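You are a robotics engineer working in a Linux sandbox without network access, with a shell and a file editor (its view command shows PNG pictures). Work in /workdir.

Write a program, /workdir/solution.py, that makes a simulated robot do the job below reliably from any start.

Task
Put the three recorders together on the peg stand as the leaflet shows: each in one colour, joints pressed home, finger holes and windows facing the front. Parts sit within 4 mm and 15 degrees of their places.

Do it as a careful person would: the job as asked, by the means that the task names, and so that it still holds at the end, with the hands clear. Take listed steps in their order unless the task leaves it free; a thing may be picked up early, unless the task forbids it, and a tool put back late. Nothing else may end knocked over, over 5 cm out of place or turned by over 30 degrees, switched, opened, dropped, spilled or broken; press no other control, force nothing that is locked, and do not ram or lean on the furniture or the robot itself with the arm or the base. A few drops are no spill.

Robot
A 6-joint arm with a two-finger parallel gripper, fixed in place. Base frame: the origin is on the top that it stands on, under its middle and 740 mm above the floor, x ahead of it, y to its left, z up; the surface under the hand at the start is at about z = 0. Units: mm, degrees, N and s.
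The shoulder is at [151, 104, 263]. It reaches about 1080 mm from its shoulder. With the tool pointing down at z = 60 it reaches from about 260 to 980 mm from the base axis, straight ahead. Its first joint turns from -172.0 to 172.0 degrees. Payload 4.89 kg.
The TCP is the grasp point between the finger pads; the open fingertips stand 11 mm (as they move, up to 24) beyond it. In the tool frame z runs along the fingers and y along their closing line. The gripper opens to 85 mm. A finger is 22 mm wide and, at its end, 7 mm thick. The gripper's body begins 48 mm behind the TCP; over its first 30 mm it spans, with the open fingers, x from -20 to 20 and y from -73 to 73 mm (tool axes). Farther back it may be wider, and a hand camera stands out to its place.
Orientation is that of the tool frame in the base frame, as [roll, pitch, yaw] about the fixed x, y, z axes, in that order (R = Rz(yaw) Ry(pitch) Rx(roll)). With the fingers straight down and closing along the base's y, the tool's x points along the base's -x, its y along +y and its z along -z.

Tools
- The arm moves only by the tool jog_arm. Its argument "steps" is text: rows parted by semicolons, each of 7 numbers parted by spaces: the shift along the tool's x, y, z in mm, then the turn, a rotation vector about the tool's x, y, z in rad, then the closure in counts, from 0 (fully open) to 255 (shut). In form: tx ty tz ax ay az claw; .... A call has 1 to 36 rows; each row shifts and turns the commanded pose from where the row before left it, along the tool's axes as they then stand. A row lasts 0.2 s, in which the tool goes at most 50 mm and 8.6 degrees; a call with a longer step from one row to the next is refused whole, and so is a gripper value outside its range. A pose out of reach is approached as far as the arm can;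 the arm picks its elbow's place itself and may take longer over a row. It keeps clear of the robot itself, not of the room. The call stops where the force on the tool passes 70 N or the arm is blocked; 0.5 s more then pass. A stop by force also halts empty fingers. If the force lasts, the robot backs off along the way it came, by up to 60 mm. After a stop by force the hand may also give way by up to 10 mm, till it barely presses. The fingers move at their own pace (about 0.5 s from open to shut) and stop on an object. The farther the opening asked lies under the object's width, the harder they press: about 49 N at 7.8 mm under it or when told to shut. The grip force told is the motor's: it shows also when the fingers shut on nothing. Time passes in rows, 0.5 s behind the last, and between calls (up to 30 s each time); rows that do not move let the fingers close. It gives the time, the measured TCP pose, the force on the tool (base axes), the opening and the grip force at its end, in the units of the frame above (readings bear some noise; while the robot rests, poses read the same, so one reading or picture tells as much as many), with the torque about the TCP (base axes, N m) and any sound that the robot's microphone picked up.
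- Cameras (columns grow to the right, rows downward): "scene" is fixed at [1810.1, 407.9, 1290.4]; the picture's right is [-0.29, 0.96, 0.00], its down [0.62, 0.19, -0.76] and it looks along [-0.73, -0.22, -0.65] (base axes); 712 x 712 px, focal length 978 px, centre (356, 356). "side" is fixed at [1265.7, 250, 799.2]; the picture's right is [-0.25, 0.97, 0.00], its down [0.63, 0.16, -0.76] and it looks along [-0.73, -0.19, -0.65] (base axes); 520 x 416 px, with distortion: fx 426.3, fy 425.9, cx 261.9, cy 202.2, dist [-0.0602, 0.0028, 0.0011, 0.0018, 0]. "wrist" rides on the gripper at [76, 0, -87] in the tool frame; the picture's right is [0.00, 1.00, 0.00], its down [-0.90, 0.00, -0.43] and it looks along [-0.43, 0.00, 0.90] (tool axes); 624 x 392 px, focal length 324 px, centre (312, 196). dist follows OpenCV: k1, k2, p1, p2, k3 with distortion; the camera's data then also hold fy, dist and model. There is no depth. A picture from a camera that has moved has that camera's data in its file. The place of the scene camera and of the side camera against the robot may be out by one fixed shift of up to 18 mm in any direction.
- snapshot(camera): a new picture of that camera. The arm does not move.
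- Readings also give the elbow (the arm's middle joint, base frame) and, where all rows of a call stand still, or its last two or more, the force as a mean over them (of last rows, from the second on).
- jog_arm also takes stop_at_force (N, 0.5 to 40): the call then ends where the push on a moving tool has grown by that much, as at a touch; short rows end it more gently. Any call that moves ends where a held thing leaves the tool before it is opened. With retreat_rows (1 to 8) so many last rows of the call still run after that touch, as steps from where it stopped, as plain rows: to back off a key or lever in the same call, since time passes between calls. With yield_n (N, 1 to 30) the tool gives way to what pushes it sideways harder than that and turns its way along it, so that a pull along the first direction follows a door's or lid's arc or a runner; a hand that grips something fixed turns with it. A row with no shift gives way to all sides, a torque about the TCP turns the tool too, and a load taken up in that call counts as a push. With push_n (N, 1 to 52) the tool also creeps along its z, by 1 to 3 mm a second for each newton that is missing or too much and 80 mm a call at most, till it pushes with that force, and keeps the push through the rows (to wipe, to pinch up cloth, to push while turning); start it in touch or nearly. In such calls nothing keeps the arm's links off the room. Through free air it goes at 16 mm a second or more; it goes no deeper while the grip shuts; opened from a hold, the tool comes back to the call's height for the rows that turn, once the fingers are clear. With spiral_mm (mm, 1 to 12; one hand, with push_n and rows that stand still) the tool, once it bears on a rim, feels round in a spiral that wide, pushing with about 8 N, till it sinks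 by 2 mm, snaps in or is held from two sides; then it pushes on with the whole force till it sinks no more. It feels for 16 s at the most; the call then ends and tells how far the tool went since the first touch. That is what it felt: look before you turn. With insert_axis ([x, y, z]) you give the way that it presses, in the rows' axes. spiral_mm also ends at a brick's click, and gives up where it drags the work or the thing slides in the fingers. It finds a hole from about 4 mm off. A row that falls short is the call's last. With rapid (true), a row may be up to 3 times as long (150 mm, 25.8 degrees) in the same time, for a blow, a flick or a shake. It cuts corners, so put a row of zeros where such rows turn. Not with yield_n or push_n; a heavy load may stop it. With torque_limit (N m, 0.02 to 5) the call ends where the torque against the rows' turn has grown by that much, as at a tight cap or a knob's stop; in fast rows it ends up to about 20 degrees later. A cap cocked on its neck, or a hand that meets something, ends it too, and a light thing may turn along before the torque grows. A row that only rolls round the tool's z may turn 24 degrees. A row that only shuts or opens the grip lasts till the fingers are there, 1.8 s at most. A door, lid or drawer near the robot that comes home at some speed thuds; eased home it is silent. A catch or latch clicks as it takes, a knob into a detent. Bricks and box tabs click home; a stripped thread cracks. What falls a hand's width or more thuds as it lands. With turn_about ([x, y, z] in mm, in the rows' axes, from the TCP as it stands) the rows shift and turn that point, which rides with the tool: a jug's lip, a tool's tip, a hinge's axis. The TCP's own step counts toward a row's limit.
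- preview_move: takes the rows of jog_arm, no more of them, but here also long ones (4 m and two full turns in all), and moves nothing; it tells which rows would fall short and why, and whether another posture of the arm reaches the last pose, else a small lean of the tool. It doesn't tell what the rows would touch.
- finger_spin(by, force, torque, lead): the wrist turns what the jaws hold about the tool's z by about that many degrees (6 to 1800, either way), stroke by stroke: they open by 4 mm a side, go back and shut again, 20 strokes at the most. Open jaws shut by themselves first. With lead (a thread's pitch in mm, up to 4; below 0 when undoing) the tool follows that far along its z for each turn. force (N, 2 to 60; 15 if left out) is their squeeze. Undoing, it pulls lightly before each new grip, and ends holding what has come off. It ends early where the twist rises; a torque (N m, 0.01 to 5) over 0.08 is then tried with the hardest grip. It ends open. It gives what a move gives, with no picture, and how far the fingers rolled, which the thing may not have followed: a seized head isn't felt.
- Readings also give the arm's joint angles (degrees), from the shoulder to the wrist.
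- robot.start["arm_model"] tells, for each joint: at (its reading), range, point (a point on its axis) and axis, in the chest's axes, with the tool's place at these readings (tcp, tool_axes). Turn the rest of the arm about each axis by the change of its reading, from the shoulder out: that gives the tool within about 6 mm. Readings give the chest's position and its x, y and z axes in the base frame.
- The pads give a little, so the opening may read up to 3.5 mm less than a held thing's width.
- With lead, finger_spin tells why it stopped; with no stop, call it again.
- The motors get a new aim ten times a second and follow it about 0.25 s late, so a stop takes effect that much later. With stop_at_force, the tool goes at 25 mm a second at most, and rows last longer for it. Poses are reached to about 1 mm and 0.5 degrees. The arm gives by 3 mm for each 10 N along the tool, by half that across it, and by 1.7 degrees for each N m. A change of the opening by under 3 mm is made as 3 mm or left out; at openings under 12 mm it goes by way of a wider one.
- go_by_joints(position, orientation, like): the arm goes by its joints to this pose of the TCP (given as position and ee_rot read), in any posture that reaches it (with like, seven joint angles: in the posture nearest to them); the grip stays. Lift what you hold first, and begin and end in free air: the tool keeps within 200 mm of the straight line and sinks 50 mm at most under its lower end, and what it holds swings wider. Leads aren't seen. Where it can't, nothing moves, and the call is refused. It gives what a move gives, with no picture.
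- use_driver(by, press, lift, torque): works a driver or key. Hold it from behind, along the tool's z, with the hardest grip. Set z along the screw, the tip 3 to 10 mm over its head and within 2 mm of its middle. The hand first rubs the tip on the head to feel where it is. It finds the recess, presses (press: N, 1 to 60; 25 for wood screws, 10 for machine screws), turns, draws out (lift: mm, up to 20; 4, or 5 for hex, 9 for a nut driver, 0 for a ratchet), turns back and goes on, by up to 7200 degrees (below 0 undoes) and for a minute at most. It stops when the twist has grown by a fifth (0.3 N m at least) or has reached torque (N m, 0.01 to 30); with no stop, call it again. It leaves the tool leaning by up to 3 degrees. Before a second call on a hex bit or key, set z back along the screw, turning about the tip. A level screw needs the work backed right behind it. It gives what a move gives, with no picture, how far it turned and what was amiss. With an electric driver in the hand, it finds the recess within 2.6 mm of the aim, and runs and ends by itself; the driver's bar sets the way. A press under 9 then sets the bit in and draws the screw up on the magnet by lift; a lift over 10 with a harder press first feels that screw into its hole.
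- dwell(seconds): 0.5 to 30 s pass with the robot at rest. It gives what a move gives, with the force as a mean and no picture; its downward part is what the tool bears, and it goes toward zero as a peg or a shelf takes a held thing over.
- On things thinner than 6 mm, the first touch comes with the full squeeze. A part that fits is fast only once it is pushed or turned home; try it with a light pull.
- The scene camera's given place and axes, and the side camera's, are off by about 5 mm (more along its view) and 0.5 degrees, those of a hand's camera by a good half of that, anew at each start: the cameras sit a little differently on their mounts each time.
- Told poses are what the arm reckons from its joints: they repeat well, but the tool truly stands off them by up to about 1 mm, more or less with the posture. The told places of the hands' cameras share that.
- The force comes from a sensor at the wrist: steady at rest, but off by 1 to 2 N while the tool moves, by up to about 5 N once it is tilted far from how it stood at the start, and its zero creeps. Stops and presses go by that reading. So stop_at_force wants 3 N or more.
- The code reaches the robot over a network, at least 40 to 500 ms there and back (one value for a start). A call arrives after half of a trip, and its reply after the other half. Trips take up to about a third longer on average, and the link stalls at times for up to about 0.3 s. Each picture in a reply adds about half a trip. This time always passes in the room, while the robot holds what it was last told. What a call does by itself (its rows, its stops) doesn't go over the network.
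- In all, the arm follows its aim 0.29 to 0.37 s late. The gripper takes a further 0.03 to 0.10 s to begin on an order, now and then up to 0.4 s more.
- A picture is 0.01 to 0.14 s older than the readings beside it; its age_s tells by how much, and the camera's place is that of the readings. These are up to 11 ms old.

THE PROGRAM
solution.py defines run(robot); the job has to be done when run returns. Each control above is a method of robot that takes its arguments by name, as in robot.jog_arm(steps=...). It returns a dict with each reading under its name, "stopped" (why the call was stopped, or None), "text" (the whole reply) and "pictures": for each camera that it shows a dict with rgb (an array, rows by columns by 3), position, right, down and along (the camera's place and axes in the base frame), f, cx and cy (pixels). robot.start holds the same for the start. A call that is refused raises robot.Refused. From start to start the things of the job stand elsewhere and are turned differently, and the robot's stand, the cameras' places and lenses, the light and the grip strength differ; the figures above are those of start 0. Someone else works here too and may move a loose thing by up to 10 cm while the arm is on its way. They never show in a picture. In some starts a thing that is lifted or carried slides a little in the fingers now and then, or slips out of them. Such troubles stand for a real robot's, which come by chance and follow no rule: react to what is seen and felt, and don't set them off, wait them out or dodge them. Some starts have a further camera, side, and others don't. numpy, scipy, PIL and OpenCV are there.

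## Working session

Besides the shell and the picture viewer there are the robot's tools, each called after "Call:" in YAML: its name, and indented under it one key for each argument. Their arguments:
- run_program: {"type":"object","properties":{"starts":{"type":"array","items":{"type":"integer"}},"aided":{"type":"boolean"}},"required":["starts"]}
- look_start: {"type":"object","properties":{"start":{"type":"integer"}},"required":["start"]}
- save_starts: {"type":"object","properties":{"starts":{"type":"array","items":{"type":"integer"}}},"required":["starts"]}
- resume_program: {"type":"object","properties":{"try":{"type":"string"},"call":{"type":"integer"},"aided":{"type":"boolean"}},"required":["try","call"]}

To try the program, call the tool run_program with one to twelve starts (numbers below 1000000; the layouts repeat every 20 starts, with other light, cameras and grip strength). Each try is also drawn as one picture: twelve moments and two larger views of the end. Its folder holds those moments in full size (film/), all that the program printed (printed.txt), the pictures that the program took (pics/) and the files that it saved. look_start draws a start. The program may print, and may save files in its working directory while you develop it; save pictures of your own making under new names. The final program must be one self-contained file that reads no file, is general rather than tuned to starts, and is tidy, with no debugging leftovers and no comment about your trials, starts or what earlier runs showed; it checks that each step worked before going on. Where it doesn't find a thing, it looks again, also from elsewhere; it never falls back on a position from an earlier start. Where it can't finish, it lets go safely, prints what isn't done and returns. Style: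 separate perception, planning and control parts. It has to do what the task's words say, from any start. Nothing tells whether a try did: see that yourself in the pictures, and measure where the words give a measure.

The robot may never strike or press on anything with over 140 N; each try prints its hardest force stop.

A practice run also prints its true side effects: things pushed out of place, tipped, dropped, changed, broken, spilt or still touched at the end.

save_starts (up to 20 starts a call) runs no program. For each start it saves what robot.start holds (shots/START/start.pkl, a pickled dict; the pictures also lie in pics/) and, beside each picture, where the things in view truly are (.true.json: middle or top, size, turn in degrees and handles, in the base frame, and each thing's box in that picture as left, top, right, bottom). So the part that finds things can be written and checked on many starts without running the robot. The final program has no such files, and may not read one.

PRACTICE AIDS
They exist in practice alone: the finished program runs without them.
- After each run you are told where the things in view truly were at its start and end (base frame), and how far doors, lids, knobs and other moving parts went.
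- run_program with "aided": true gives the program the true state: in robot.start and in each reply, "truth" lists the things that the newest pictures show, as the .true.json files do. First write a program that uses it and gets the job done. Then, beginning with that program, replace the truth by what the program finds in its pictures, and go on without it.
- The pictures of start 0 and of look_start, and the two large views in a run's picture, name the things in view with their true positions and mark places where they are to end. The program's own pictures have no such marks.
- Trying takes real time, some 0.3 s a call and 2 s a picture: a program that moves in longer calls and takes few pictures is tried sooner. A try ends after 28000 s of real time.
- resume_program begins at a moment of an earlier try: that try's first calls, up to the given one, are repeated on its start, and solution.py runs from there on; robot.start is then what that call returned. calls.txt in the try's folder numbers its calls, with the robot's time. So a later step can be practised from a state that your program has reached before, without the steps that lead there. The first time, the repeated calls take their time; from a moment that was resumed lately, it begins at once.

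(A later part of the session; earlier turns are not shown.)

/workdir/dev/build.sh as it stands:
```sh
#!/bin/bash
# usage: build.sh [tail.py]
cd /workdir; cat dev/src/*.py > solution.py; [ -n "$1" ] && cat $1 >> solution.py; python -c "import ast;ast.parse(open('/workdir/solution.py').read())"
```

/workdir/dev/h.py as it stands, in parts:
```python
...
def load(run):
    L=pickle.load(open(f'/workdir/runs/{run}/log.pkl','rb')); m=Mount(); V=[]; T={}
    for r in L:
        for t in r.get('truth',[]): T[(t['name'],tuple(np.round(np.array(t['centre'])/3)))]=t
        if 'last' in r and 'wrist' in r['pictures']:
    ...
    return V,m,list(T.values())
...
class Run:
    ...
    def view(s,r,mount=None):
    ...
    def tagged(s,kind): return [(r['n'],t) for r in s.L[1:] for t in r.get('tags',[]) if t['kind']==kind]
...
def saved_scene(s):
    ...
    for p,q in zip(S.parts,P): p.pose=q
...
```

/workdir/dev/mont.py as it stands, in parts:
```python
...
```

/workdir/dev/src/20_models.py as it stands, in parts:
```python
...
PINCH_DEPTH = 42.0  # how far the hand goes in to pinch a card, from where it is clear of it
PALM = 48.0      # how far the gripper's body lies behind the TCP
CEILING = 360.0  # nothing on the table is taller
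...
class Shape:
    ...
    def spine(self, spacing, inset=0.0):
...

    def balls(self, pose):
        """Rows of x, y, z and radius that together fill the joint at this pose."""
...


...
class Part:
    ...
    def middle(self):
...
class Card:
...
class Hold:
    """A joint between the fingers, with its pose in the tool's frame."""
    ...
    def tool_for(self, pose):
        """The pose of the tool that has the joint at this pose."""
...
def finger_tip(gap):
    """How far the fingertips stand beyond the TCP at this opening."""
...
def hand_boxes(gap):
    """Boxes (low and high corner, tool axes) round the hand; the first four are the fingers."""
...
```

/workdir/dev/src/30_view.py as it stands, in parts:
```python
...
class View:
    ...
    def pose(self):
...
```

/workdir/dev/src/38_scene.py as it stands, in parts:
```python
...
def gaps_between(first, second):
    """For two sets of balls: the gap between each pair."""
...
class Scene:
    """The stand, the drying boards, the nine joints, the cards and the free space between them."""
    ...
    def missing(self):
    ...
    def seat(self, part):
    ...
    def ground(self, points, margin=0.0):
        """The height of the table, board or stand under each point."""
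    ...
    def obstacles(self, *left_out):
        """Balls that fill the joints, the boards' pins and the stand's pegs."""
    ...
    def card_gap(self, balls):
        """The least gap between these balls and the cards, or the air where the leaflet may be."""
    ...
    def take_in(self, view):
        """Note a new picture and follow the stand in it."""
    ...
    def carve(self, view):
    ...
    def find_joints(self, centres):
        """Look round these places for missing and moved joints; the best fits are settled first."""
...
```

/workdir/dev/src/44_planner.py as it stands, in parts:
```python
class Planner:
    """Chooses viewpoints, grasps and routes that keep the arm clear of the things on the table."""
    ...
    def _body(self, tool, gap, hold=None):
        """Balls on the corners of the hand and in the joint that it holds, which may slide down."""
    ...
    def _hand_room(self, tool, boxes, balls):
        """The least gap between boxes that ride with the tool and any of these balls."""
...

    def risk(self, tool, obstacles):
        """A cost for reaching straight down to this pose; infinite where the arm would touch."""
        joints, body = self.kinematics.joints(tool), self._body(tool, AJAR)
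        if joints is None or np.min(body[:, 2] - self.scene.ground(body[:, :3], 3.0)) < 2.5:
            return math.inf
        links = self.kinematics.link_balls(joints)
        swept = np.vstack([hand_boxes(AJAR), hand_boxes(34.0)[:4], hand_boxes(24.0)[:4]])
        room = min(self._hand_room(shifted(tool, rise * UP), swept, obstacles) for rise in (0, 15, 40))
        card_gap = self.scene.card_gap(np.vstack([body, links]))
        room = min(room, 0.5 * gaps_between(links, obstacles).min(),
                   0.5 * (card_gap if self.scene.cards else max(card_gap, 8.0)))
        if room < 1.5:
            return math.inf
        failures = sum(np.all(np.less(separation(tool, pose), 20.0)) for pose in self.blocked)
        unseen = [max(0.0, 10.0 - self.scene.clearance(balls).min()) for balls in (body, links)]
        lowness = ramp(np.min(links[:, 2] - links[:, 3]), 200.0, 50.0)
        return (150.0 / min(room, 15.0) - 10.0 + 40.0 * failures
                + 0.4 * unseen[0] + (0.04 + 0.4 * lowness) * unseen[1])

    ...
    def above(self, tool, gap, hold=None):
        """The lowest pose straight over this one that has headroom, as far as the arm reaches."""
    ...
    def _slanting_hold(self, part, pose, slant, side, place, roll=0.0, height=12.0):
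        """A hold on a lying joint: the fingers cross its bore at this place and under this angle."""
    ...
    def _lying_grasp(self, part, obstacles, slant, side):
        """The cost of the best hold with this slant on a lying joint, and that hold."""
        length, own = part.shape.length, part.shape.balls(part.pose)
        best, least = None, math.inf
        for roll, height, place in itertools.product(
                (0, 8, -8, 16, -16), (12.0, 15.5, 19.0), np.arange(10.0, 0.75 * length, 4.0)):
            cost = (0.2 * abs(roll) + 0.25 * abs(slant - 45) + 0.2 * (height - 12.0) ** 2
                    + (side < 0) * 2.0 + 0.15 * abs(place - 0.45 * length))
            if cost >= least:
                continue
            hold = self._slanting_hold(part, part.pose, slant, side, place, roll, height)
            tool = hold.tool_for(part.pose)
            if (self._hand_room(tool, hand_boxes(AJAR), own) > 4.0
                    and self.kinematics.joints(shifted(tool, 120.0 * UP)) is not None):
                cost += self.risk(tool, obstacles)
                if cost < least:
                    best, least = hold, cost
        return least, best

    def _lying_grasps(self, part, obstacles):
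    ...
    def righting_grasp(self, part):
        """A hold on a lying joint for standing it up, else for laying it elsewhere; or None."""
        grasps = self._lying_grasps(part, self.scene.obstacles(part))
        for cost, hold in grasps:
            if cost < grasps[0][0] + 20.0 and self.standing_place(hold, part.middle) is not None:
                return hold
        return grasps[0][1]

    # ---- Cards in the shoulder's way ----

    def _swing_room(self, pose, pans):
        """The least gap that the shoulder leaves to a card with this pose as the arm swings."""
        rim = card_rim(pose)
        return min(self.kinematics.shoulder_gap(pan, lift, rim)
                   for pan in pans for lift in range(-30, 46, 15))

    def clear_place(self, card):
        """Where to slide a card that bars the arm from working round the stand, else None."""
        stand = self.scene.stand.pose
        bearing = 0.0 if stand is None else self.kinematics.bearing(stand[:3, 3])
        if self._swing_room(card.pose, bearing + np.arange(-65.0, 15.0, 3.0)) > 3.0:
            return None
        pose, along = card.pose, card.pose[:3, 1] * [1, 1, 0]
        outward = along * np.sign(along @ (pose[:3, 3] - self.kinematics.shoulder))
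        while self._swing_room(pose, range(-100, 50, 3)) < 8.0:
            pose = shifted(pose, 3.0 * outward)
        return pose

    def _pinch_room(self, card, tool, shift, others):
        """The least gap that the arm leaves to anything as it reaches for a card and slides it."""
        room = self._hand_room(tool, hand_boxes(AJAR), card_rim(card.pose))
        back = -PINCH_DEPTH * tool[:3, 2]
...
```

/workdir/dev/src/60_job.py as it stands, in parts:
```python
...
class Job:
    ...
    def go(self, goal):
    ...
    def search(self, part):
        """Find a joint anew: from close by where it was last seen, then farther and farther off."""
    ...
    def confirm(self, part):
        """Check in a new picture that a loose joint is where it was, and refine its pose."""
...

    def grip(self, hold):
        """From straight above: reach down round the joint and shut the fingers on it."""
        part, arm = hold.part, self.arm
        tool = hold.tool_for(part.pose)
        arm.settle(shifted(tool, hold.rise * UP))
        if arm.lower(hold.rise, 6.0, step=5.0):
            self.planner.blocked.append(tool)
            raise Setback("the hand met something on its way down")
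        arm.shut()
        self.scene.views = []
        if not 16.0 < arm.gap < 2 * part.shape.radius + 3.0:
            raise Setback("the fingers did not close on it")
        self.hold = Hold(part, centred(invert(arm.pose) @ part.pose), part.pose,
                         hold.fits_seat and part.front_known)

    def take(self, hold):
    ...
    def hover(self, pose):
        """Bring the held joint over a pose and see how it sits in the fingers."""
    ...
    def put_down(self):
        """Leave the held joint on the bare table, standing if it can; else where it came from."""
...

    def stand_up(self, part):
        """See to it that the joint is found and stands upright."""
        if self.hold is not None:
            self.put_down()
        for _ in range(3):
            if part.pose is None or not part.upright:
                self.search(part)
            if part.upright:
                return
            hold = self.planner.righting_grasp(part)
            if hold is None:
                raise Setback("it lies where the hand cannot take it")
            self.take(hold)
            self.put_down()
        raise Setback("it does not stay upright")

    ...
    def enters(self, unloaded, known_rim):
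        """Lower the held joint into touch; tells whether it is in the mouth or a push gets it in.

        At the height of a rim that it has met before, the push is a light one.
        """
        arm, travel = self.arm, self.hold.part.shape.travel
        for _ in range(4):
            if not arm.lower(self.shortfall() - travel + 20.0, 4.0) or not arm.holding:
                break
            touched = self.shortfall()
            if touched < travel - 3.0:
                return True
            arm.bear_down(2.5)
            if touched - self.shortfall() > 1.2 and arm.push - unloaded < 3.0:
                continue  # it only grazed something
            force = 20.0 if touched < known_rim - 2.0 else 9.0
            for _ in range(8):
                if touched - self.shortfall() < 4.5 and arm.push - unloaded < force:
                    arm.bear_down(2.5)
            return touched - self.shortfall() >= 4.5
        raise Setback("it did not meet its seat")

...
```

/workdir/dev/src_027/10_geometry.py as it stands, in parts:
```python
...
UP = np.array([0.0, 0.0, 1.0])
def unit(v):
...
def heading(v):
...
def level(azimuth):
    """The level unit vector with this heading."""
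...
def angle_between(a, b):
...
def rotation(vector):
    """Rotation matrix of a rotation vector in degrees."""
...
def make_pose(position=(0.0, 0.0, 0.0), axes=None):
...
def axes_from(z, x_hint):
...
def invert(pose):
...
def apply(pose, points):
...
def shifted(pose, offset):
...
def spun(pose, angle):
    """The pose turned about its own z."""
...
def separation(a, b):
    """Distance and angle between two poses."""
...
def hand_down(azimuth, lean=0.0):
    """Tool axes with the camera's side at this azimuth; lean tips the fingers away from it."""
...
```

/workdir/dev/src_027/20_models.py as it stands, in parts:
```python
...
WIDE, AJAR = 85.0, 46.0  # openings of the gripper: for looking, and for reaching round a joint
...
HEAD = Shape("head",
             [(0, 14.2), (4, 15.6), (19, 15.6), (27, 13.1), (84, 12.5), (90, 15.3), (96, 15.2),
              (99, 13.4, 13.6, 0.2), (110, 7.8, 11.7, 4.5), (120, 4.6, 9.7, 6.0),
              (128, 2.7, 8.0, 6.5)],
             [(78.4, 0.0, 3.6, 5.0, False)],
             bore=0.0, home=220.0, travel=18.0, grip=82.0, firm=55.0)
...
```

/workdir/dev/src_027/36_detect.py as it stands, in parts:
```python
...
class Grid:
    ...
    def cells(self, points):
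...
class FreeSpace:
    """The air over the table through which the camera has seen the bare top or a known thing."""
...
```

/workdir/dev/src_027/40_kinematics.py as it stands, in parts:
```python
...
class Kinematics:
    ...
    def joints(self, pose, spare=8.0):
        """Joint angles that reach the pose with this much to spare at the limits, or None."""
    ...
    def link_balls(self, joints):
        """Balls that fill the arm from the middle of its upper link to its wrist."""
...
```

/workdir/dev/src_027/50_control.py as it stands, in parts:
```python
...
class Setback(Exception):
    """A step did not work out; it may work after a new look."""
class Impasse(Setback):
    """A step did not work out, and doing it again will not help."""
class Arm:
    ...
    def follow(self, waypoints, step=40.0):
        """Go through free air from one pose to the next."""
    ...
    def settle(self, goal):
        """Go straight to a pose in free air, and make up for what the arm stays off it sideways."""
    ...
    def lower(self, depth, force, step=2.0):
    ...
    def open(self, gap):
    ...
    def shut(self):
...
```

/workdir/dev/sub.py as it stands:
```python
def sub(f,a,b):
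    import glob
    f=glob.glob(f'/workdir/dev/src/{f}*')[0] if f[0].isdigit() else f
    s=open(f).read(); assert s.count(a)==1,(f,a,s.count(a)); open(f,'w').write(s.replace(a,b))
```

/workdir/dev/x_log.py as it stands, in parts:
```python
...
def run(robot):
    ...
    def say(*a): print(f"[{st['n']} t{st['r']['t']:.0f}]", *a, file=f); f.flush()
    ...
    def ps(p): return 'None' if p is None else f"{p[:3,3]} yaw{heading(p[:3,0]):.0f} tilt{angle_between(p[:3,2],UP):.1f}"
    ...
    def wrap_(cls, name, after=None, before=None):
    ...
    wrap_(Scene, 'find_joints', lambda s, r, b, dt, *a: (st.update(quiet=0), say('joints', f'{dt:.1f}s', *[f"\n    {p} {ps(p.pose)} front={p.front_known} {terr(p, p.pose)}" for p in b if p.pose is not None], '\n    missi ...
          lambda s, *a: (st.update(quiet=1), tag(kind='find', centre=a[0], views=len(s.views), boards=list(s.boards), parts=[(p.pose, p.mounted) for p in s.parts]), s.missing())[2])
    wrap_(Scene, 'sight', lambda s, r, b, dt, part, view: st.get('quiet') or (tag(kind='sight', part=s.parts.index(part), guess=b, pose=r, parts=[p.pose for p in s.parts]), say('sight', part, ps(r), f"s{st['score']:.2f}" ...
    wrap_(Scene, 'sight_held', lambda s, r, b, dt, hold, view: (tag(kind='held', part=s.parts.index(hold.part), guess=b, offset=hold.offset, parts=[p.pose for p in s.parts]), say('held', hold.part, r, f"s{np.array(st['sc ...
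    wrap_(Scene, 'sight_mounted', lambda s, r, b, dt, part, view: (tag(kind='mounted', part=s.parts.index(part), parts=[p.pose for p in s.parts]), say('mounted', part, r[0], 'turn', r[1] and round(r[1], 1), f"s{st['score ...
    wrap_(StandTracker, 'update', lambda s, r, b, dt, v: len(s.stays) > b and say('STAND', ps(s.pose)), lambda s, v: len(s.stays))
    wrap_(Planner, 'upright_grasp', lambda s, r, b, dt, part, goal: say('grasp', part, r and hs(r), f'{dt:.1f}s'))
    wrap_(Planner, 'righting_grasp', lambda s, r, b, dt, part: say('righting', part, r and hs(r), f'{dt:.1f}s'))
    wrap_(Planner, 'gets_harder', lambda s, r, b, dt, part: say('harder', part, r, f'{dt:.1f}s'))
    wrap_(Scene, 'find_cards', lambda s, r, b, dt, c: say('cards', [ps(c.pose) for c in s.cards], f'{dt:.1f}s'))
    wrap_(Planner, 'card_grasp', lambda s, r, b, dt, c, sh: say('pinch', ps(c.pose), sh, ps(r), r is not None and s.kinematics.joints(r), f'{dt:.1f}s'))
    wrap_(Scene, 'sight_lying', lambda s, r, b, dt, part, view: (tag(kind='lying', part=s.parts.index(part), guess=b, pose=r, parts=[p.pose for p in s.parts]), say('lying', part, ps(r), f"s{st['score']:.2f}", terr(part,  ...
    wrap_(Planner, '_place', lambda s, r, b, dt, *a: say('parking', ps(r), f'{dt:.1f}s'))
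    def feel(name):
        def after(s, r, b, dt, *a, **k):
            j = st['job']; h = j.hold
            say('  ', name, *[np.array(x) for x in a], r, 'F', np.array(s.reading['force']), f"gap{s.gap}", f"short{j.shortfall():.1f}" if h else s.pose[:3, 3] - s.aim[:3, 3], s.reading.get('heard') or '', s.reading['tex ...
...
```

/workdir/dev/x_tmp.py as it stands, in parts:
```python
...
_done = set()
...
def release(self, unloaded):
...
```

View /workdir/dev/o.png

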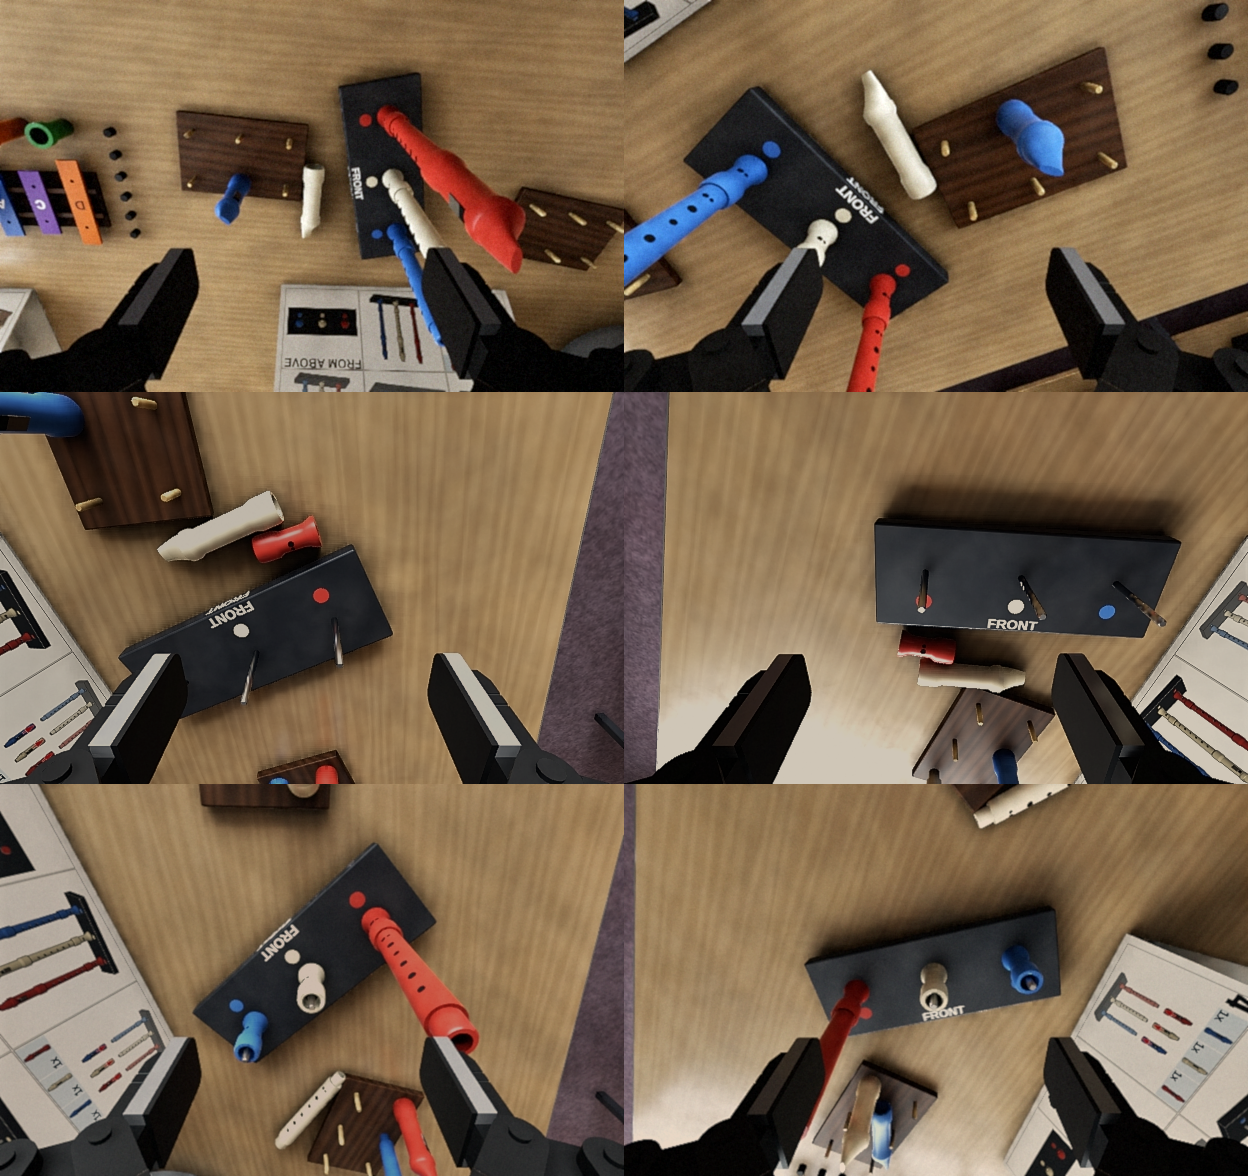

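```bash
cd /workdir/dev; export OMP_NUM_THREADS=1 OPENBLAS_NUM_THREADS=1; cat >> h.py <<'E'
def rebuilt(name,n):
    """scene + planner of a logged run right after the find at call n (free space from the survey)"""
    R=Run(name); F=R.tagged('find'); tx=open(R.dir+'/log.txt').read(); S=Scene()
    V=[R.view(r,S.camera) for r in R.snaps if r['n']<=F[0][0]][-15:]
    for v in V: S.take_in(v)
    S.boards=list(F[0][1]['boards']); t0=[t for k,t in R.tagged('sight') if k>F[0][0]][0]
    for p,q in zip(S.parts,t0['parts']): p.pose=q
    S.space=FreeSpace(S.stand.pose[:3,3],V[:5])
    for v in V: S.carve(v)
    c=[l for k,l in re.findall(r'^\[(\d+) t\d+\] cards (.*)',tx,re.M) if int(k)<=n][-1]
    S.cards=[Card(make_pose(np.array(a.split(),float),rotation(float(y)*UP))) for a,y in re.findall(r"'\[(.*?)\] yaw(-?\d+)",c)]
    a,y=[(a,y) for k,a,y in re.findall(r'^\[(\d+) t\d+\] STAND \[(.*?)\] yaw(-?\d+)',tx,re.M) if int(k)<=n][-1]
    t=[t for k,t in F if k==n][0]; S.boards=list(t['boards']); S.views=[]
    for r in [r for r in R.snaps if r['n']<=n][-t['views']:]: S.take_in(R.view(r,S.camera))
    if np.linalg.norm(S.stand.pose[:3,3]-np.array(a.split(),float))>5: S.stand.pose=make_pose(np.array(a.split(),float),rotation(float(y)*UP))
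    for p,(q,m) in zip(S.parts,t['parts']): p.pose,p.mounted=q,m
    M=S.missing(); S.find_joints(t['centre'])
    return S,Planner(R.K,S),M,R
E
cat > a.py <<'E'
from h import *
import collections
for name in ('027_start413','027_start403','026_start214'):
    n=int(re.findall(r'^\[(\d+) t\d+\] righting .* None',open(f'../runs/{name}/log.txt').read(),re.M)[0])
    S,P,M,R=rebuilt(name,n); part=M[0]; print(name,part,part.middle,'in stand',apply(invert(S.stand.pose),apply(part.pose,part.shape.spine(999))), [apply(invert(b),apply(part.pose,part.shape.spine(999))) for b in S.boards if separation(b,part.pose)[0]<220])
    ob=S.obstacles(part); C=collections.Counter(); good=[]
    for slant,side,roll,height,place in itertools.product((35,55,70,90,110),(1,-1),range(-32,33,8),(12,15.5,19),np.arange(6,part.shape.length-4,8.)):
        h=P._slanting_hold(part,part.pose,slant,side,place,roll,height); tool=h.tool_for(part.pose); body=P._body(tool,AJAR); q=P.kinematics.joints(tool)
        why='ik' if q is None else 'table' if body[:,2].min()<2.5 else 'slab' if np.min(body[:,2]-S.ground(body[:,:3],3.))<2.5 else 'hand' if P._hand_room(tool,hand_boxes(AJAR),ob)<1.5 else 'other' if P.risk(tool,ob)==math.inf else 'ok'
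        C[why]+=1
        if why in('ok','other'): good.append((why,slant,side,roll,height,int(place)))
    print(C,good[:12])
E
python a.py
```

```text
027_start413 ivory head joint [720.16 186.25  15.33] in stand [[106.71 -35.77  16.19]
 [136.58  88.68  14.47]] [array([[-109.31,   -0.95,   16.45],
       [-114.94,  126.92,   14.75]])]
Counter({'table': 3073, 'slab': 540, 'other': 427, 'hand': 6, 'ok': 4}) [('other', 35, 1, -16, 19, 38), ('other', 35, 1, -16, 19, 46), ('other', 35, 1, -16, 19, 54), ('other', 35, 1, -16, 19, 62), ('other', 35, 1, -16, 19, 70), ('other', 35, 1, -16, 19, 78), ('other', 35, 1, -16, 19, 86), ('other', 35, 1, -16, 19, 94), ('other', 35, 1, -16, 19, 102), ('other', 35, 1, -16, 19, 110), ('other', 35, 1, -16, 19, 118), ('other', 35, 1, -8, 15.5, 62)]
027_start403 red foot joint [682.74 168.13  13.74] in stand [[  83.71 -119.57   13.63]
 [  92.06  -58.13   13.86]] [array([[-117.88, -159.82,   13.24],
       [-130.39,  -99.09,   13.73]])]
Counter({'table': 1449, 'slab': 348, 'ik': 84, 'hand': 9}) []
026_start214 ivory middle joint [358.87 -38.63  11.49] in stand [[-155.8    77.93   11.39]
 [-196.33  240.97   11.59]] [array([[ 97.15,  68.99,  10.97],
       [-64.01, 116.45,  11.89]])]
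Counter({'ik': 4189, 'table': 1101, 'slab': 102, 'ok': 8}) [('ok', 110, 1, 0, 15.5, 126), ('ok', 110, 1, 0, 15.5, 134), ('ok', 110, 1, 0, 19, 126), ('ok', 110, 1, 0, 19, 134), ('ok', 110, -1, 0, 15.5, 126), ('ok', 110, -1, 0, 15.5, 134), ('ok', 110, -1, 0, 19, 126), ('ok', 110, -1, 0, 19, 134)]
```

```bash
cd /workdir/dev; export OMP_NUM_THREADS=1 OPENBLAS_NUM_THREADS=1; cat > b_fallen.py <<'E'
from h import *
import collections
def cases(count=6,seed=0):
    rng=np.random.default_rng(seed)
    for s in (0,1,2,3,4,5,7,8,9,10,11,12,14):
        for k in range(count):
            S,P,T=saved_scene(s); i=[1,4,6,7,8,8][k%6]; part=S.parts[i]; a=part.middle; b=S.seat(part)[:3,3]
            for p in S.parts[:i]: p.pose=S.seat(p); p.mounted=True
            part.pose=None; ob=S.obstacles(); r=part.shape.radius
            def free(pose):
                B=part.shape.balls(pose); return S.ground(B[:,:3],r).max()==0 and gaps_between(B,ob).min()>0 and S.card_gap(B)>0
            while True:
                c=a+(b-a)*rng.uniform(0,1.1)+rng.normal(0,60,3); c[2]=r; az=rng.uniform(0,360); pose=spun(make_pose(c-level(az)*part.shape.length/2,axes_from(level(az),UP)),rng.uniform(0,360))
                if not free(pose): continue
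                kind='free'
                for _ in range(int(rng.uniform(0,150)/2)):
                    q=shifted(pose,2*level(az+90))
                    if not free(q): kind='edge'; break
                    pose=q
                if kind=='edge':
                    for _ in range(300):
                        m=apply(pose,part.shape.length/2*UP); t=make_pose(m+level(heading(pose[:3,2])+90)*rng.uniform(0,1.5),rotation(rng.normal(0,1.5)*UP))@make_pose(-m); q=t@pose
                        if free(q): pose=q
                m=apply(pose,part.shape.length/2*UP); cell=tuple(S.space.grid.cells(m).round().astype(int))
                if max(cell)<150 and min(cell)>0 and S.space.top_votes[cell][0]>max(.3*S.space.top_votes[cell][1],2): break
            part.pose=pose; yield s,kind,S,P,part
if __name__=='__main__':
  A=collections.Counter()
  for s,kind,S,P,part in cases():
    t=time.time(); cur=any(P._lying_grasp(part,S.obstacles(part),sl,side)[1] is not None for sl in (90,70,55,45,35,105,120) for side in (1,-1)); A[kind,cur]+=1
    if cur: continue
    ob=S.obstacles(part); C=collections.Counter()
    for slant,side,roll,height,place in itertools.product((35,55,70,90,110,125,145),(1,-1),range(-32,33,8),(15.5,19),np.arange(4,part.shape.length-4,12.)):
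        h=P._slanting_hold(part,part.pose,slant,side,place,roll,height); tool=h.tool_for(part.pose); body=P._body(tool,AJAR)
        why='table' if body[:,2].min()<2.5 else 'ik' if P.kinematics.joints(tool) is None else 'slab' if np.min(body[:,2]-S.ground(body[:,:3],3.))<2.5 else 'hand' if P._hand_room(tool,hand_boxes(AJAR),ob)<1.5 else 'card' if S.card_gap(body)<3 else 'other' if P.risk(tool,ob)==math.inf else 'ok'
        C[why]+=why!='table'
    print(s,kind,part.shape.name,'r%.0f'%np.linalg.norm(part.middle[:2]-[60,0]),'slab',S.ground(part.shape.balls(part.pose)[:,:3],25).max(),dict(+C),flush=True)
  print(A)
E
timeout 570 python b_fallen.py
```

```text
1 edge head r607 slab 23.0 {'slab': 800}
1 edge head r466 slab 23.0 {'slab': 800}
3 edge middle r793 slab 12.0 {'ik': 168, 'slab': 438, 'ok': 38, 'other': 18, 'hand': 10}
4 edge head r620 slab 23.0 {'slab': 800}
4 edge head r555 slab 23.0 {'slab': 800}
8 edge foot r403 slab 23.0 {'ik': 115, 'slab': 196, 'hand': 8, 'ok': 1}
8 edge middle r429 slab 23.0 {'slab': 670, 'card': 2}
8 edge head r421 slab 23.0 {'slab': 710, 'card': 39, 'other': 28, 'ok': 7, 'hand': 16}
9 edge middle r663 slab 12.0 {'slab': 651, 'ok': 12, 'ik': 9}
10 edge middle r474 slab 23.0 {'ik': 197, 'slab': 442, 'ok': 19, 'other': 4, 'hand': 10}
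10 edge head r481 slab 23.0 {'ik': 212, 'slab': 586, 'ok': 2}
10 free head r224 slab 0.0 {'ik': 660, 'card': 101, 'other': 39}
11 edge foot r533 slab 0.0 {'ik': 155, 'card': 140, 'other': 20, 'ok': 5}
11 edge middle r428 slab 23.0 {'ik': 359, 'slab': 313}
11 edge head r395 slab 23.0 {'ik': 426, 'slab': 347, 'other': 8, 'ok': 7, 'hand': 12}
14 edge middle r651 slab 23.0 {'slab': 561, 'hand': 90, 'other': 15, 'ok': 6}
14 edge head r462 slab 23.0 {'ik': 190, 'slab': 610}
14 edge head r471 slab 23.0 {'ik': 190, 'slab': 610}
Counter({('free', True): 33, ('edge', True): 27, ('edge', False): 17, ('free', False): 1})
```

```bash
cd /workdir/dev; export OMP_NUM_THREADS=1 OPENBLAS_NUM_THREADS=1; cat > b_drops.py <<'E'
import glob,pickle,re,sys,numpy as np
for d in sorted(sum([glob.glob(f'/workdir/runs/{p}*/log.txt') for p in sys.argv[1:]],[])):
    tx=open(d).read(); ev=re.findall(r'^\[(\d+) t\d+\] EVENT (.*(?:thud|left the).*?) \[(.*?)\]',tx,re.M)
    if not ev: continue
    L=pickle.load(open(d[:-3]+'pkl','rb')); end=re.findall(r'END (\[.*?\])',tx)[0]
    for n,what,pos in ev:
        n=int(n); pos=np.array(pos.split(','),float)
        before=[t for e in L[:n] for t in e.get('truth') or [] if 'joint' in t['name']]
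        held=[t for t in L[n-1].get('truth') or [] if 'joint' in t['name']]
        new={}
        for e in L[n+3:n+25]:
            for t in e.get('truth') or []:
                if 'joint' in t['name'] and all(np.linalg.norm(np.subtract(t['centre'],b['centre']))>8 for b in before if b['name']==t['name']) and t['tilt']>4: new.setdefault(t['name'],t)
            if new and e['n']>n+12: break
        print(d.split('/')[-2],n,'real' if 'left' in what else 'inj','z%.0f'%pos[2],[(k.split()[1],'d%.0f'%np.linalg.norm(pos[:2]-t['centre'][:2]),t['centre'][2],t['tilt']) for k,t in new.items()],'OK' if end=='[]' else 'x')
E
python b_drops.py 014 022 024 026 027
```

```text
014_start26 339 real z400 [('head', 'd505', -724.0, 90)] x
014_start26 341 inj z400 [('head', 'd519', -724.0, 90)] x
022_start39 232 real z351 [] OK
024_start23 294 real z348 [('middle', 'd130', 11.0, 89)] OK
026_start217 218 inj z285 [('middle', 'd93', 89.0, 43)] x
026_start217 553 inj z275 [('middle', 'd70', 34.0, 90)] x
026_start217 706 inj z284 [('middle', 'd95', 22.0, 99)] x
026_start318 405 real z228 [('foot', 'd111', 14.0, 90)] OK
026_start400 66 inj z283 [('foot', 'd50', 37.0, 90)] OK
026_start400 262 inj z374 [('middle', 'd192', 11.0, 89)] OK
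026_start400 456 inj z342 [('head', 'd83', 24.0, 82)] OK
026_start406 94 inj z239 [('foot', 'd32', 29.0, 57)] OK
026_start406 292 inj z397 [] OK
026_start410 67 inj z189 [] OK
026_start410 244 inj z272 [('middle', 'd114', 11.0, 89)] OK
026_start410 1042 inj z436 [('head', 'd68', 37.0, 87)] OK
026_start517 98 inj z271 [('foot', 'd45', 20.0, 102)] OK
026_start517 230 inj z338 [] OK
026_start517 406 inj z329 [] OK
026_start518 72 inj z249 [] x
026_start518 198 inj z341 [('middle', 'd75', 34.0, 89)] x
026_start518 386 inj z337 [('head', 'd575', -724.0, 90)] x
026_start518 388 inj z337 [('head', 'd556', -724.0, 90)] x
027_start401 102 inj z295 [] x
027_start401 263 inj z413 [('middle', 'd345', -729.0, 89)] x
027_start401 264 inj z413 [('middle', 'd345', -729.0, 89)] x
027_start401 536 inj z310 [('head', 'd98', 16.0, 90)] x
027_start403 65 inj z251 [('foot', 'd65', 14.0, 90)] OK
027_start403 464 inj z490 [('head', 'd139', 15.0, 90)] OK
027_start403 496 real z376 [('head', 'd116', 16.0, 90)] OK
027_start405 122 inj z290 [('foot', 'd35', 14.0, 90)] OK
027_start405 305 inj z404 [] OK
027_start405 372 inj z364 [] OK
027_start408 117 inj z253 [('foot', 'd85', 14.0, 90)] x
027_start408 580 inj z360 [] x
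027_start408 764 real z211 [('head', 'd21', 16.0, 90)] x
027_start408 822 inj z376 [('head', 'd291', -724.0, 90)] x
027_start408 823 inj z376 [('head', 'd291', -724.0, 90)] x
027_start411 73 inj z257 [] OK
027_start411 316 inj z385 [('head', 'd314', 16.0, 90)] OK
027_start411 360 real z130 [] OK
027_start413 99 inj z250 [] x
027_start413 236 inj z379 [('middle', 'd83', 23.0, 89)] x
027_start413 485 real z335 [('head', 'd81', 15.0, 90)] x
027_start413 570 inj z351 [('head', 'd74', 27.0, 90)] x
```

```bash
cd /workdir/dev; export OMP_NUM_THREADS=1 OPENBLAS_NUM_THREADS=1; cat > e.py <<'E'
from sub import sub
sub('44','''    def risk(self, tool, obstacles):
        """A cost for reaching straight down to this pose; infinite where the arm would touch."""
        joints, body = self.kinematics.joints(tool), self._body(tool, AJAR)
        if joints is None or np.min(body[:, 2] - self.scene.ground(body[:, :3], 3.0)) < 2.5:
            return math.inf
        links = self.kinematics.link_balls(joints)
        swept = np.vstack([hand_boxes(AJAR), hand_boxes(34.0)[:4], hand_boxes(24.0)[:4]])
''','''    def risk(self, tool, obstacles, gap=AJAR):
        """A cost for reaching straight down to this pose; infinite where the arm would touch."""
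        body = self._body(tool, gap)
        if np.min(body[:, 2] - self.scene.ground(body[:, :3], 3.0)) < 2.5:
            return math.inf
        joints = self.kinematics.joints(tool)
        if joints is None:
            return math.inf
        links = self.kinematics.link_balls(joints)
        swept = np.vstack([hand_boxes(gap), hand_boxes(0.75 * gap)[:4], hand_boxes(0.5 * gap)[:4]])
''')
sub('44','''        if room < 1.5:
            return math.inf
        failures = sum(np.all(np.less(separation(tool, pose), 20.0)) for pose in self.blocked)
''','''        failures = sum(np.all(np.less(separation(tool, pose), 20.0)) for pose in self.blocked)
        if room < 1.5 or failures > 1:
            return math.inf
''')
sub('44','''        length, own = part.shape.length, part.shape.balls(part.pose)
        best, least = None, math.inf
        for roll, height, place in itertools.product(
                (0, 8, -8, 16, -16), (12.0, 15.5, 19.0), np.arange(10.0, 0.75 * length, 4.0)):
            cost = (0.2 * abs(roll) + 0.25 * abs(slant - 45) + 0.2 * (height - 12.0) ** 2
                    + (side < 0) * 2.0 + 0.15 * abs(place - 0.45 * length))
            if cost >= least:
                continue
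            hold = self._slanting_hold(part, part.pose, slant, side, place, roll, height)
            tool = hold.tool_for(part.pose)
            if (self._hand_room(tool, hand_boxes(AJAR), own) > 4.0
                    and self.kinematics.joints(shifted(tool, 120.0 * UP)) is not None):
                cost += self.risk(tool, obstacles)
                if cost < least:
                    best, least = hold, cost
        return least, best
''','''        length, own = part.shape.length, part.shape.balls(part.pose)
        best, least = None, math.inf
        for roll, height in itertools.product(sorted(range(-24, 25, 8), key=abs), (12.0, 15.5, 19.0)):
            hold = self._slanting_hold(part, part.pose, slant, side, 0.0, roll, height)
            for place in np.arange(8.0, 0.87 * length - 4.0 * (part.shape is HEAD), 4.0):
                tool = shifted(hold.tool_for(part.pose), place * part.pose[:3, 2])
                cost = (0.2 * abs(roll) + 0.25 * abs(slant - 45) + 0.2 * (height - 12.0) ** 2
                        + (side < 0) * 2.0 + 0.15 * abs(place - 0.45 * length))
                if cost < least:
                    cost += self.risk(tool, obstacles)
                if (cost < least and self._hand_room(tool, hand_boxes(AJAR), own) > 4.0
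                        and self.kinematics.joints(shifted(tool, 120.0 * UP)) is not None):
                    best, least = Hold(part, invert(tool) @ part.pose), cost
        return least, best
''')
sub('44','''        return grasps[0][1]
''','''        return grasps[0][1]

    def shove(self, part):
        """Where shut fingers begin to push a lying joint lengthwise, and their way; or None."""
        scene, obstacles = self.scene, self.scene.obstacles(part)
        best, least = None, math.inf
        for end, flip in ((0.0, 0.0), (part.shape.length, 180.0)):
            azimuth = heading(part.pose[:3, 2]) + flip
            way = SHOVE * level(azimuth)
            moved = part.shape.balls(shifted(part.pose, 0.8 * way))
            if (min(gaps_between(moved, obstacles).min(), scene.card_gap(moved)) < 0.0
                    or np.any(scene.ground(moved[:, :3]) > moved[:, 2] - 5.0)):
                continue
            hemmed = np.mean(scene.ground(moved[:, :3], 30.0) > 0.0)
            outward = unit(way) @ (part.middle - scene.stand.pose[:3, 3]) > 0.0
            for turn, lean, aside in itertools.product((90, -90, 0, 180), range(-24, 37, 12), (0, 6, -6)):
                axes = hand_down(azimuth + turn, lean)
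                tip = apply(part.pose, end * UP) - 0.2 * way + aside * level(azimuth + 90) - 3.0 * UP
                tool = make_pose(tip - finger_tip(0.0) * axes[:, 2], axes)
                cost = (30.0 * hemmed - 10.0 * outward + 0.2 * abs(lean) + abs(aside)
                        + max(self.risk(shifted(tool, share * way), obstacles, 0.0) for share in (0, 0.5, 1)))
                if cost < least and self.kinematics.joints(shifted(tool, 120.0 * UP)) is not None:
                    best, least = (tool, way), cost
        return best
''')
sub('20','''PALM = 48.0 ''','''SHOVE = 100.0    # how far the fingers go in one stroke to push a hemmed-in joint along
PALM = 48.0 ''')
sub('60','''    def stand_up(self, part):
''','''    def shove(self, part):
        """Push a joint along whatever it lies against, toward the open table."""
        arm, plan = self.arm, self.planner.shove(part)
        if plan is None:
            raise Impasse("it lies where the hand cannot take it")
        tool, way = plan
        self.go(self.planner.above(tool, arm.gap))
        self.confirm(part)
        arm.shut()
        self.reach_down(tool, 45.0)
        part.pose = shifted(part.pose, 0.8 * way)
        arm.feel(way, 6.0, step=4.0)
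        back = shifted(arm.aim, -0.05 * way)
        arm.follow([back, self.planner.above(back, WIDE)], step=15.0)

    def stand_up(self, part):
''')
sub('60','''        for _ in range(3):
            if part.pose is None or not part.upright:''','''        for _ in range(4):
            if part.pose is None or not part.upright:''')
sub('60','''                raise Setback("it lies where the hand cannot take it")
            self.take(hold)
            self.put_down()
''','''                self.shove(part)
            else:
                self.take(hold)
                self.put_down()
''')
sub('60','''    def grip(self, hold):
        """From straight above: reach down round the joint and shut the fingers on it."""
        part, arm = hold.part, self.arm
        tool = hold.tool_for(part.pose)
        arm.settle(shifted(tool, hold.rise * UP))
        if arm.lower(hold.rise, 6.0, step=5.0):
            self.planner.blocked.append(tool)
            raise Setback("the hand met something on its way down")
''','''    def reach_down(self, tool, last):
        """Go down to a pose from straight above it, feeling the way for the last part."""
        self.arm.settle(shifted(tool, last * UP))
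        if self.arm.lower(last, 6.0, step=5.0):
            self.planner.blocked.append(tool)
            raise Setback("the hand met something on its way down")

    def grip(self, hold):
        """From straight above: reach down round the joint and shut the fingers on it."""
        part, arm = hold.part, self.arm
        self.reach_down(hold.tool_for(part.pose), hold.rise)
''')
E
python e.py; cat > a.py <<'E'
from b_fallen import *
A=collections.Counter()
for s,kind,S,P,part in cases():
    t=time.time(); g=P._lying_grasps(part,S.obstacles(part))[0]; t1=time.time()
    if g[1] is not None: A[kind,'grasp',g[0]>60]+=1; continue
    p=P.shove(part); A[kind,'shove',p is not None]+=1
    print(s,kind,part.shape.name,'r%.0f'%np.linalg.norm(part.middle[:2]-[60,0]),apply(invert(S.stand.pose),part.middle).round(),p and (angle_between(p[0][:3,2],-UP),p[1]@S.stand.pose[:3,1]),'%.1f %.1f'%(t1-t,time.time()-t1),flush=True)
print(A)
E
timeout 570 python a.py
```

```text
1 edge head r607 [71. 52. 16.] None 1.1 0.6
1 edge head r466 [-71.  71.  16.] (11.999999999999988, np.float64(-99.99995527270647)) 1.1 0.6
4 edge head r620 [-71.  54.  16.] (11.999999999999988, np.float64(99.99996396947346)) 1.3 0.8
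4 edge head r555 [-71. -35.  16.] (11.999999999999988, np.float64(-99.99992102460632)) 1.3 0.8
8 edge foot r403 [ -90. -128.   15.] None 0.7 0.8
8 edge middle r429 [67. 67. 12.] (0.0, np.float64(-99.99915367173726)) 1.8 0.4
8 edge head r421 [ 71. 115.  16.] None 1.5 0.5
9 edge middle r663 [ 83. 263.  12.] (23.99999999999999, np.float64(94.78009682865239)) 1.4 0.5
10 edge head r481 [71. 94. 16.] (0.0, np.float64(-99.99988633671346)) 0.8 0.3
10 free head r224 [-30. 338.  16.] None 1.3 0.2
11 edge foot r533 [-218.   25.   15.] (36.0, np.float64(-69.97151326536112)) 1.5 1.0
11 edge middle r428 [67. 81. 12.] (36.0, np.float64(99.99992619115491)) 1.8 0.5
11 edge head r395 [ 71. 115.  16.] (36.0, np.float64(99.99998014403548)) 1.3 0.6
14 edge middle r651 [  17. -157.   12.] None 2.2 0.3
14 edge head r462 [71. 79. 16.] None 1.5 0.5
14 edge head r471 [71. 68. 16.] None 1.4 0.5
Counter({('free', 'grasp', np.False_): 32, ('edge', 'grasp', np.False_): 25, ('edge', 'shove', True): 9, ('edge', 'shove', False): 6, ('edge', 'grasp', np.True_): 4, ('free', 'grasp', np.True_): 1, ('free', 'shove', False): 1})
```

```bash
cd /workdir/dev; export OMP_NUM_THREADS=1 OPENBLAS_NUM_THREADS=1; cat > a.py <<'E'
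from b_fallen import *
for s,kind,S,P,part in cases():
    loc=apply(invert(S.stand.pose),part.middle).round()
    if (s,loc[1]) not in ((1,52),(8,-128),(8,115),(14,-157),(14,79),(14,68)): continue
    ob=S.obstacles(part); print(s,loc,'robot',apply(invert(S.stand.pose),P.kinematics.shoulder).round(),[apply(invert(S.stand.pose),b[:3,3]).round()[:2] for b in S.boards])
    for end, flip in ((0.0, 0.0), (part.shape.length, 180.0)):
        azimuth = heading(part.pose[:3, 2]) + flip; way=SHOVE*level(azimuth); moved = part.shape.balls(shifted(part.pose, 0.8 * way)); C=collections.Counter(); best=-99
        for turn, lean, aside in itertools.product(range(0,360,30), range(-48, 49, 12), (0, 6, -6)):
            axes = hand_down(azimuth + turn, lean)
            tip = apply(part.pose, end * UP) - 0.2 * way + aside * level(azimuth + 90) - 3.0 * UP
            t0 = make_pose(tip - finger_tip(0.0) * axes[:, 2], axes)
            for sh in (0,.5,1):
                tool=shifted(t0,sh*way); body=P._body(tool,0.); q=P.kinematics.joints(tool)
                why='table' if body[:,2].min()<2.5 else 'ik' if q is None else 'slab' if np.min(body[:,2]-S.ground(body[:,:3],3.))<2.5 else 'hand' if P._hand_room(tool,hand_boxes(0.),ob)<1.5 else 'card' if S.card_gap(body)<3 else 'link' if gaps_between(P.kinematics.link_balls(q),ob).min()<3 else 'other' if P.risk(tool,ob,0.)==math.inf else 'ok'
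                if why!='ok': break
            C[why]+=1
        print('  ',round(way@S.stand.pose[:3,1]),'blocked',gaps_between(moved,ob).min().round(),S.card_gap(moved).round(),S.ground(moved[:,:3]).max(),dict(C))
E
timeout 570 python a.py
```

```text
1 [71. 52. 16.] robot [-536.   56.  263.] [array([-144.,  274.]), array([ 204., -262.])]
   100 blocked 51.0 259.0 0.0 {'hand': 54, 'slab': 160, 'link': 66, 'ok': 10, 'ik': 34}
   -100 blocked 51.0 152.0 0.0 {'link': 79, 'slab': 164, 'hand': 32, 'ik': 33, 'ok': 16}
8 [ -90. -128.   15.] robot [-345.  184.  263.] [array([282., 126.]), array([-212., -168.])]
   63 blocked 35.0 241.0 0.0 {'hand': 54, 'slab': 210, 'ik': 58, 'ok': 2}
   -63 blocked 51.0 346.0 0.0 {'ik': 121, 'hand': 131, 'slab': 70, 'ok': 2}
8 [ 71. 115.  16.] robot [-345.  184.  263.] [array([282., 126.]), array([-212., -168.])]
   100 blocked 60.0 -12.0 0.0 {'link': 63, 'slab': 150, 'hand': 52, 'ik': 55, 'ok': 4}
   -100 blocked 51.0 105.0 0.0 {'card': 181, 'link': 36, 'slab': 9, 'hand': 25, 'ik': 71, 'ok': 2}
14 [  17. -157.   12.] robot [-190.  460.  263.] [array([ 219., -150.]), array([-265.,  126.])]
   0 blocked 1.0 251.0 12.0 {'table': 72, 'slab': 112, 'ok': 15, 'hand': 61, 'link': 43, 'ik': 21}
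   0 blocked 39.0 325.0 0.0 {'table': 72, 'slab': 209, 'link': 12, 'ok': 5, 'ik': 13, 'hand': 13}
14 [71. 79. 16.] robot [-190.  460.  263.] [array([ 219., -150.]), array([-265.,  126.])]
   100 blocked 50.0 -12.0 0.0 {'hand': 59, 'slab': 166, 'link': 61, 'ik': 32, 'ok': 3, 'other': 1, 'card': 2}
   -100 blocked 53.0 111.0 0.0 {'ik': 99, 'other': 7, 'hand': 69, 'slab': 33, 'link': 32, 'card': 84}
14 [71. 68. 16.] robot [-190.  460.  263.] [array([ 219., -150.]), array([-265.,  126.])]
   100 blocked 50.0 -10.0 0.0 {'hand': 61, 'slab': 166, 'link': 57, 'ik': 32, 'ok': 4, 'other': 2, 'card': 2}
   -100 blocked 52.0 120.0 0.0 {'ik': 90, 'card': 53, 'other': 7, 'slab': 96, 'hand': 42, 'link': 33, 'ok': 3}
```

```bash
cd /workdir/dev; export OMP_NUM_THREADS=1 OPENBLAS_NUM_THREADS=1; cat > e.py <<'E'
from sub import sub
sub('44','''itertools.product((90, -90, 0, 180), range(-24, 37, 12), (0, 6, -6)):''','''itertools.product(range(0, 360, 30), range(-48, 49, 12), (0, 6, -6)):''')
sub('44','''                cost = (30.0 * hemmed - 10.0 * outward + 0.2 * abs(lean) + abs(aside)
                        + max(self.risk(shifted(tool, share * way), obstacles, 0.0) for share in (0, 0.5, 1)))
                if cost < least and self.kinematics.joints(shifted(tool, 120.0 * UP)) is not None:
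''','''                cost = 30.0 * hemmed - 10.0 * outward + 0.2 * abs(lean) + abs(aside) + 4.0 * (turn % 90 > 0)
                for share in (0.0, 0.5, 1.0):
                    if cost < least:
                        cost += self.risk(shifted(tool, share * way), obstacles, 0.0) / 2
                if cost < least and self.kinematics.joints(shifted(tool, 120.0 * UP)) is not None:
''')
E
python e.py; cat >> x_fault.py <<'E'
_survey = Job.survey
def survey(self):
    _survey(self)
    if _n // 100 != 8 or 'w' in _done: return
    _done.add('w'); S, P, arm = self.scene, self.planner, self.arm
    for part in [p for p in S.parts if not p.upright]:
        ob = S.obstacles(part)
        for cost, hold in P._lying_grasps(part, ob)[:8]:
            if hold is None: continue
            for sx, y, sy in itertools.product((1, -1) if _n % 2 else (-1, 1), (0, 40, -40, 70, -70), (1, -1)):
                axes = axes_from(sy * level(90.0), UP) @ axes_from(UP, 0.01 * level(0.0) - hold.offset[2, :3]).T
                pose = S.stand.pose @ make_pose([sx * 95, y - sy * 64, 17.6], axes)
                out = sx * S.stand.pose[:3, 0]
                pusher = [make_pose(apply(S.stand.pose, [sx * 135, y - sy * 12, 32]), hand_down(heading(out) + t)) for t in (0, 180)]
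                pusher = [t for t in pusher if P.risk(t, ob, 0.0) + P.risk(shifted(t, -53 * out), ob, 0.0) < 40]
                if P.risk(hold.tool_for(pose), ob) < 25 and pusher and S.ground(part.shape.balls(pose)[:, :3], 16.).max() == 0:
                    was = S.stand.pose.copy(); self.take(hold); self.hover(pose)
                    if separation(was, S.stand.pose)[0] > 5: return self.put_down()
                    arm.settle(shifted(self.hold.tool_for(pose), 25 * UP)); u = arm.push; arm.lower(40., 3.5, step=1.5); self.release(u); part.pose = pose
                    self.go(P.above(pusher[0], 46.)); arm.shut(); self.reach_down(pusher[0], 45.); arm.feel(-52 * out, 3., step=1.)
                    arm.follow([shifted(arm.aim, 6 * out), P.above(shifted(arm.aim, 6 * out), 85.)], step=15.)
                    self.search(part); open('inj.txt', 'a').write(f'{part} {apply(invert(S.stand.pose), part.middle)}\n')
                    return
Job.survey = survey
E
python - <<'E'
from sub import sub
sub('x_log.py','''    wrap_(Planner, 'gets_harder',''','''    wrap_(Planner, 'shove', lambda s, r, b, dt, part: say('SHOVE', part, apply(invert(s.scene.stand.pose), part.middle), r and (ps(r[0]), r[1]), f'{dt:.1f}s'))
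    wrap_(Planner, 'gets_harder',''')
E
cat x_fault.py x_log.py > x_tmp.py; ./build.sh dev/x_tmp.py
```

```text
(no output)
```

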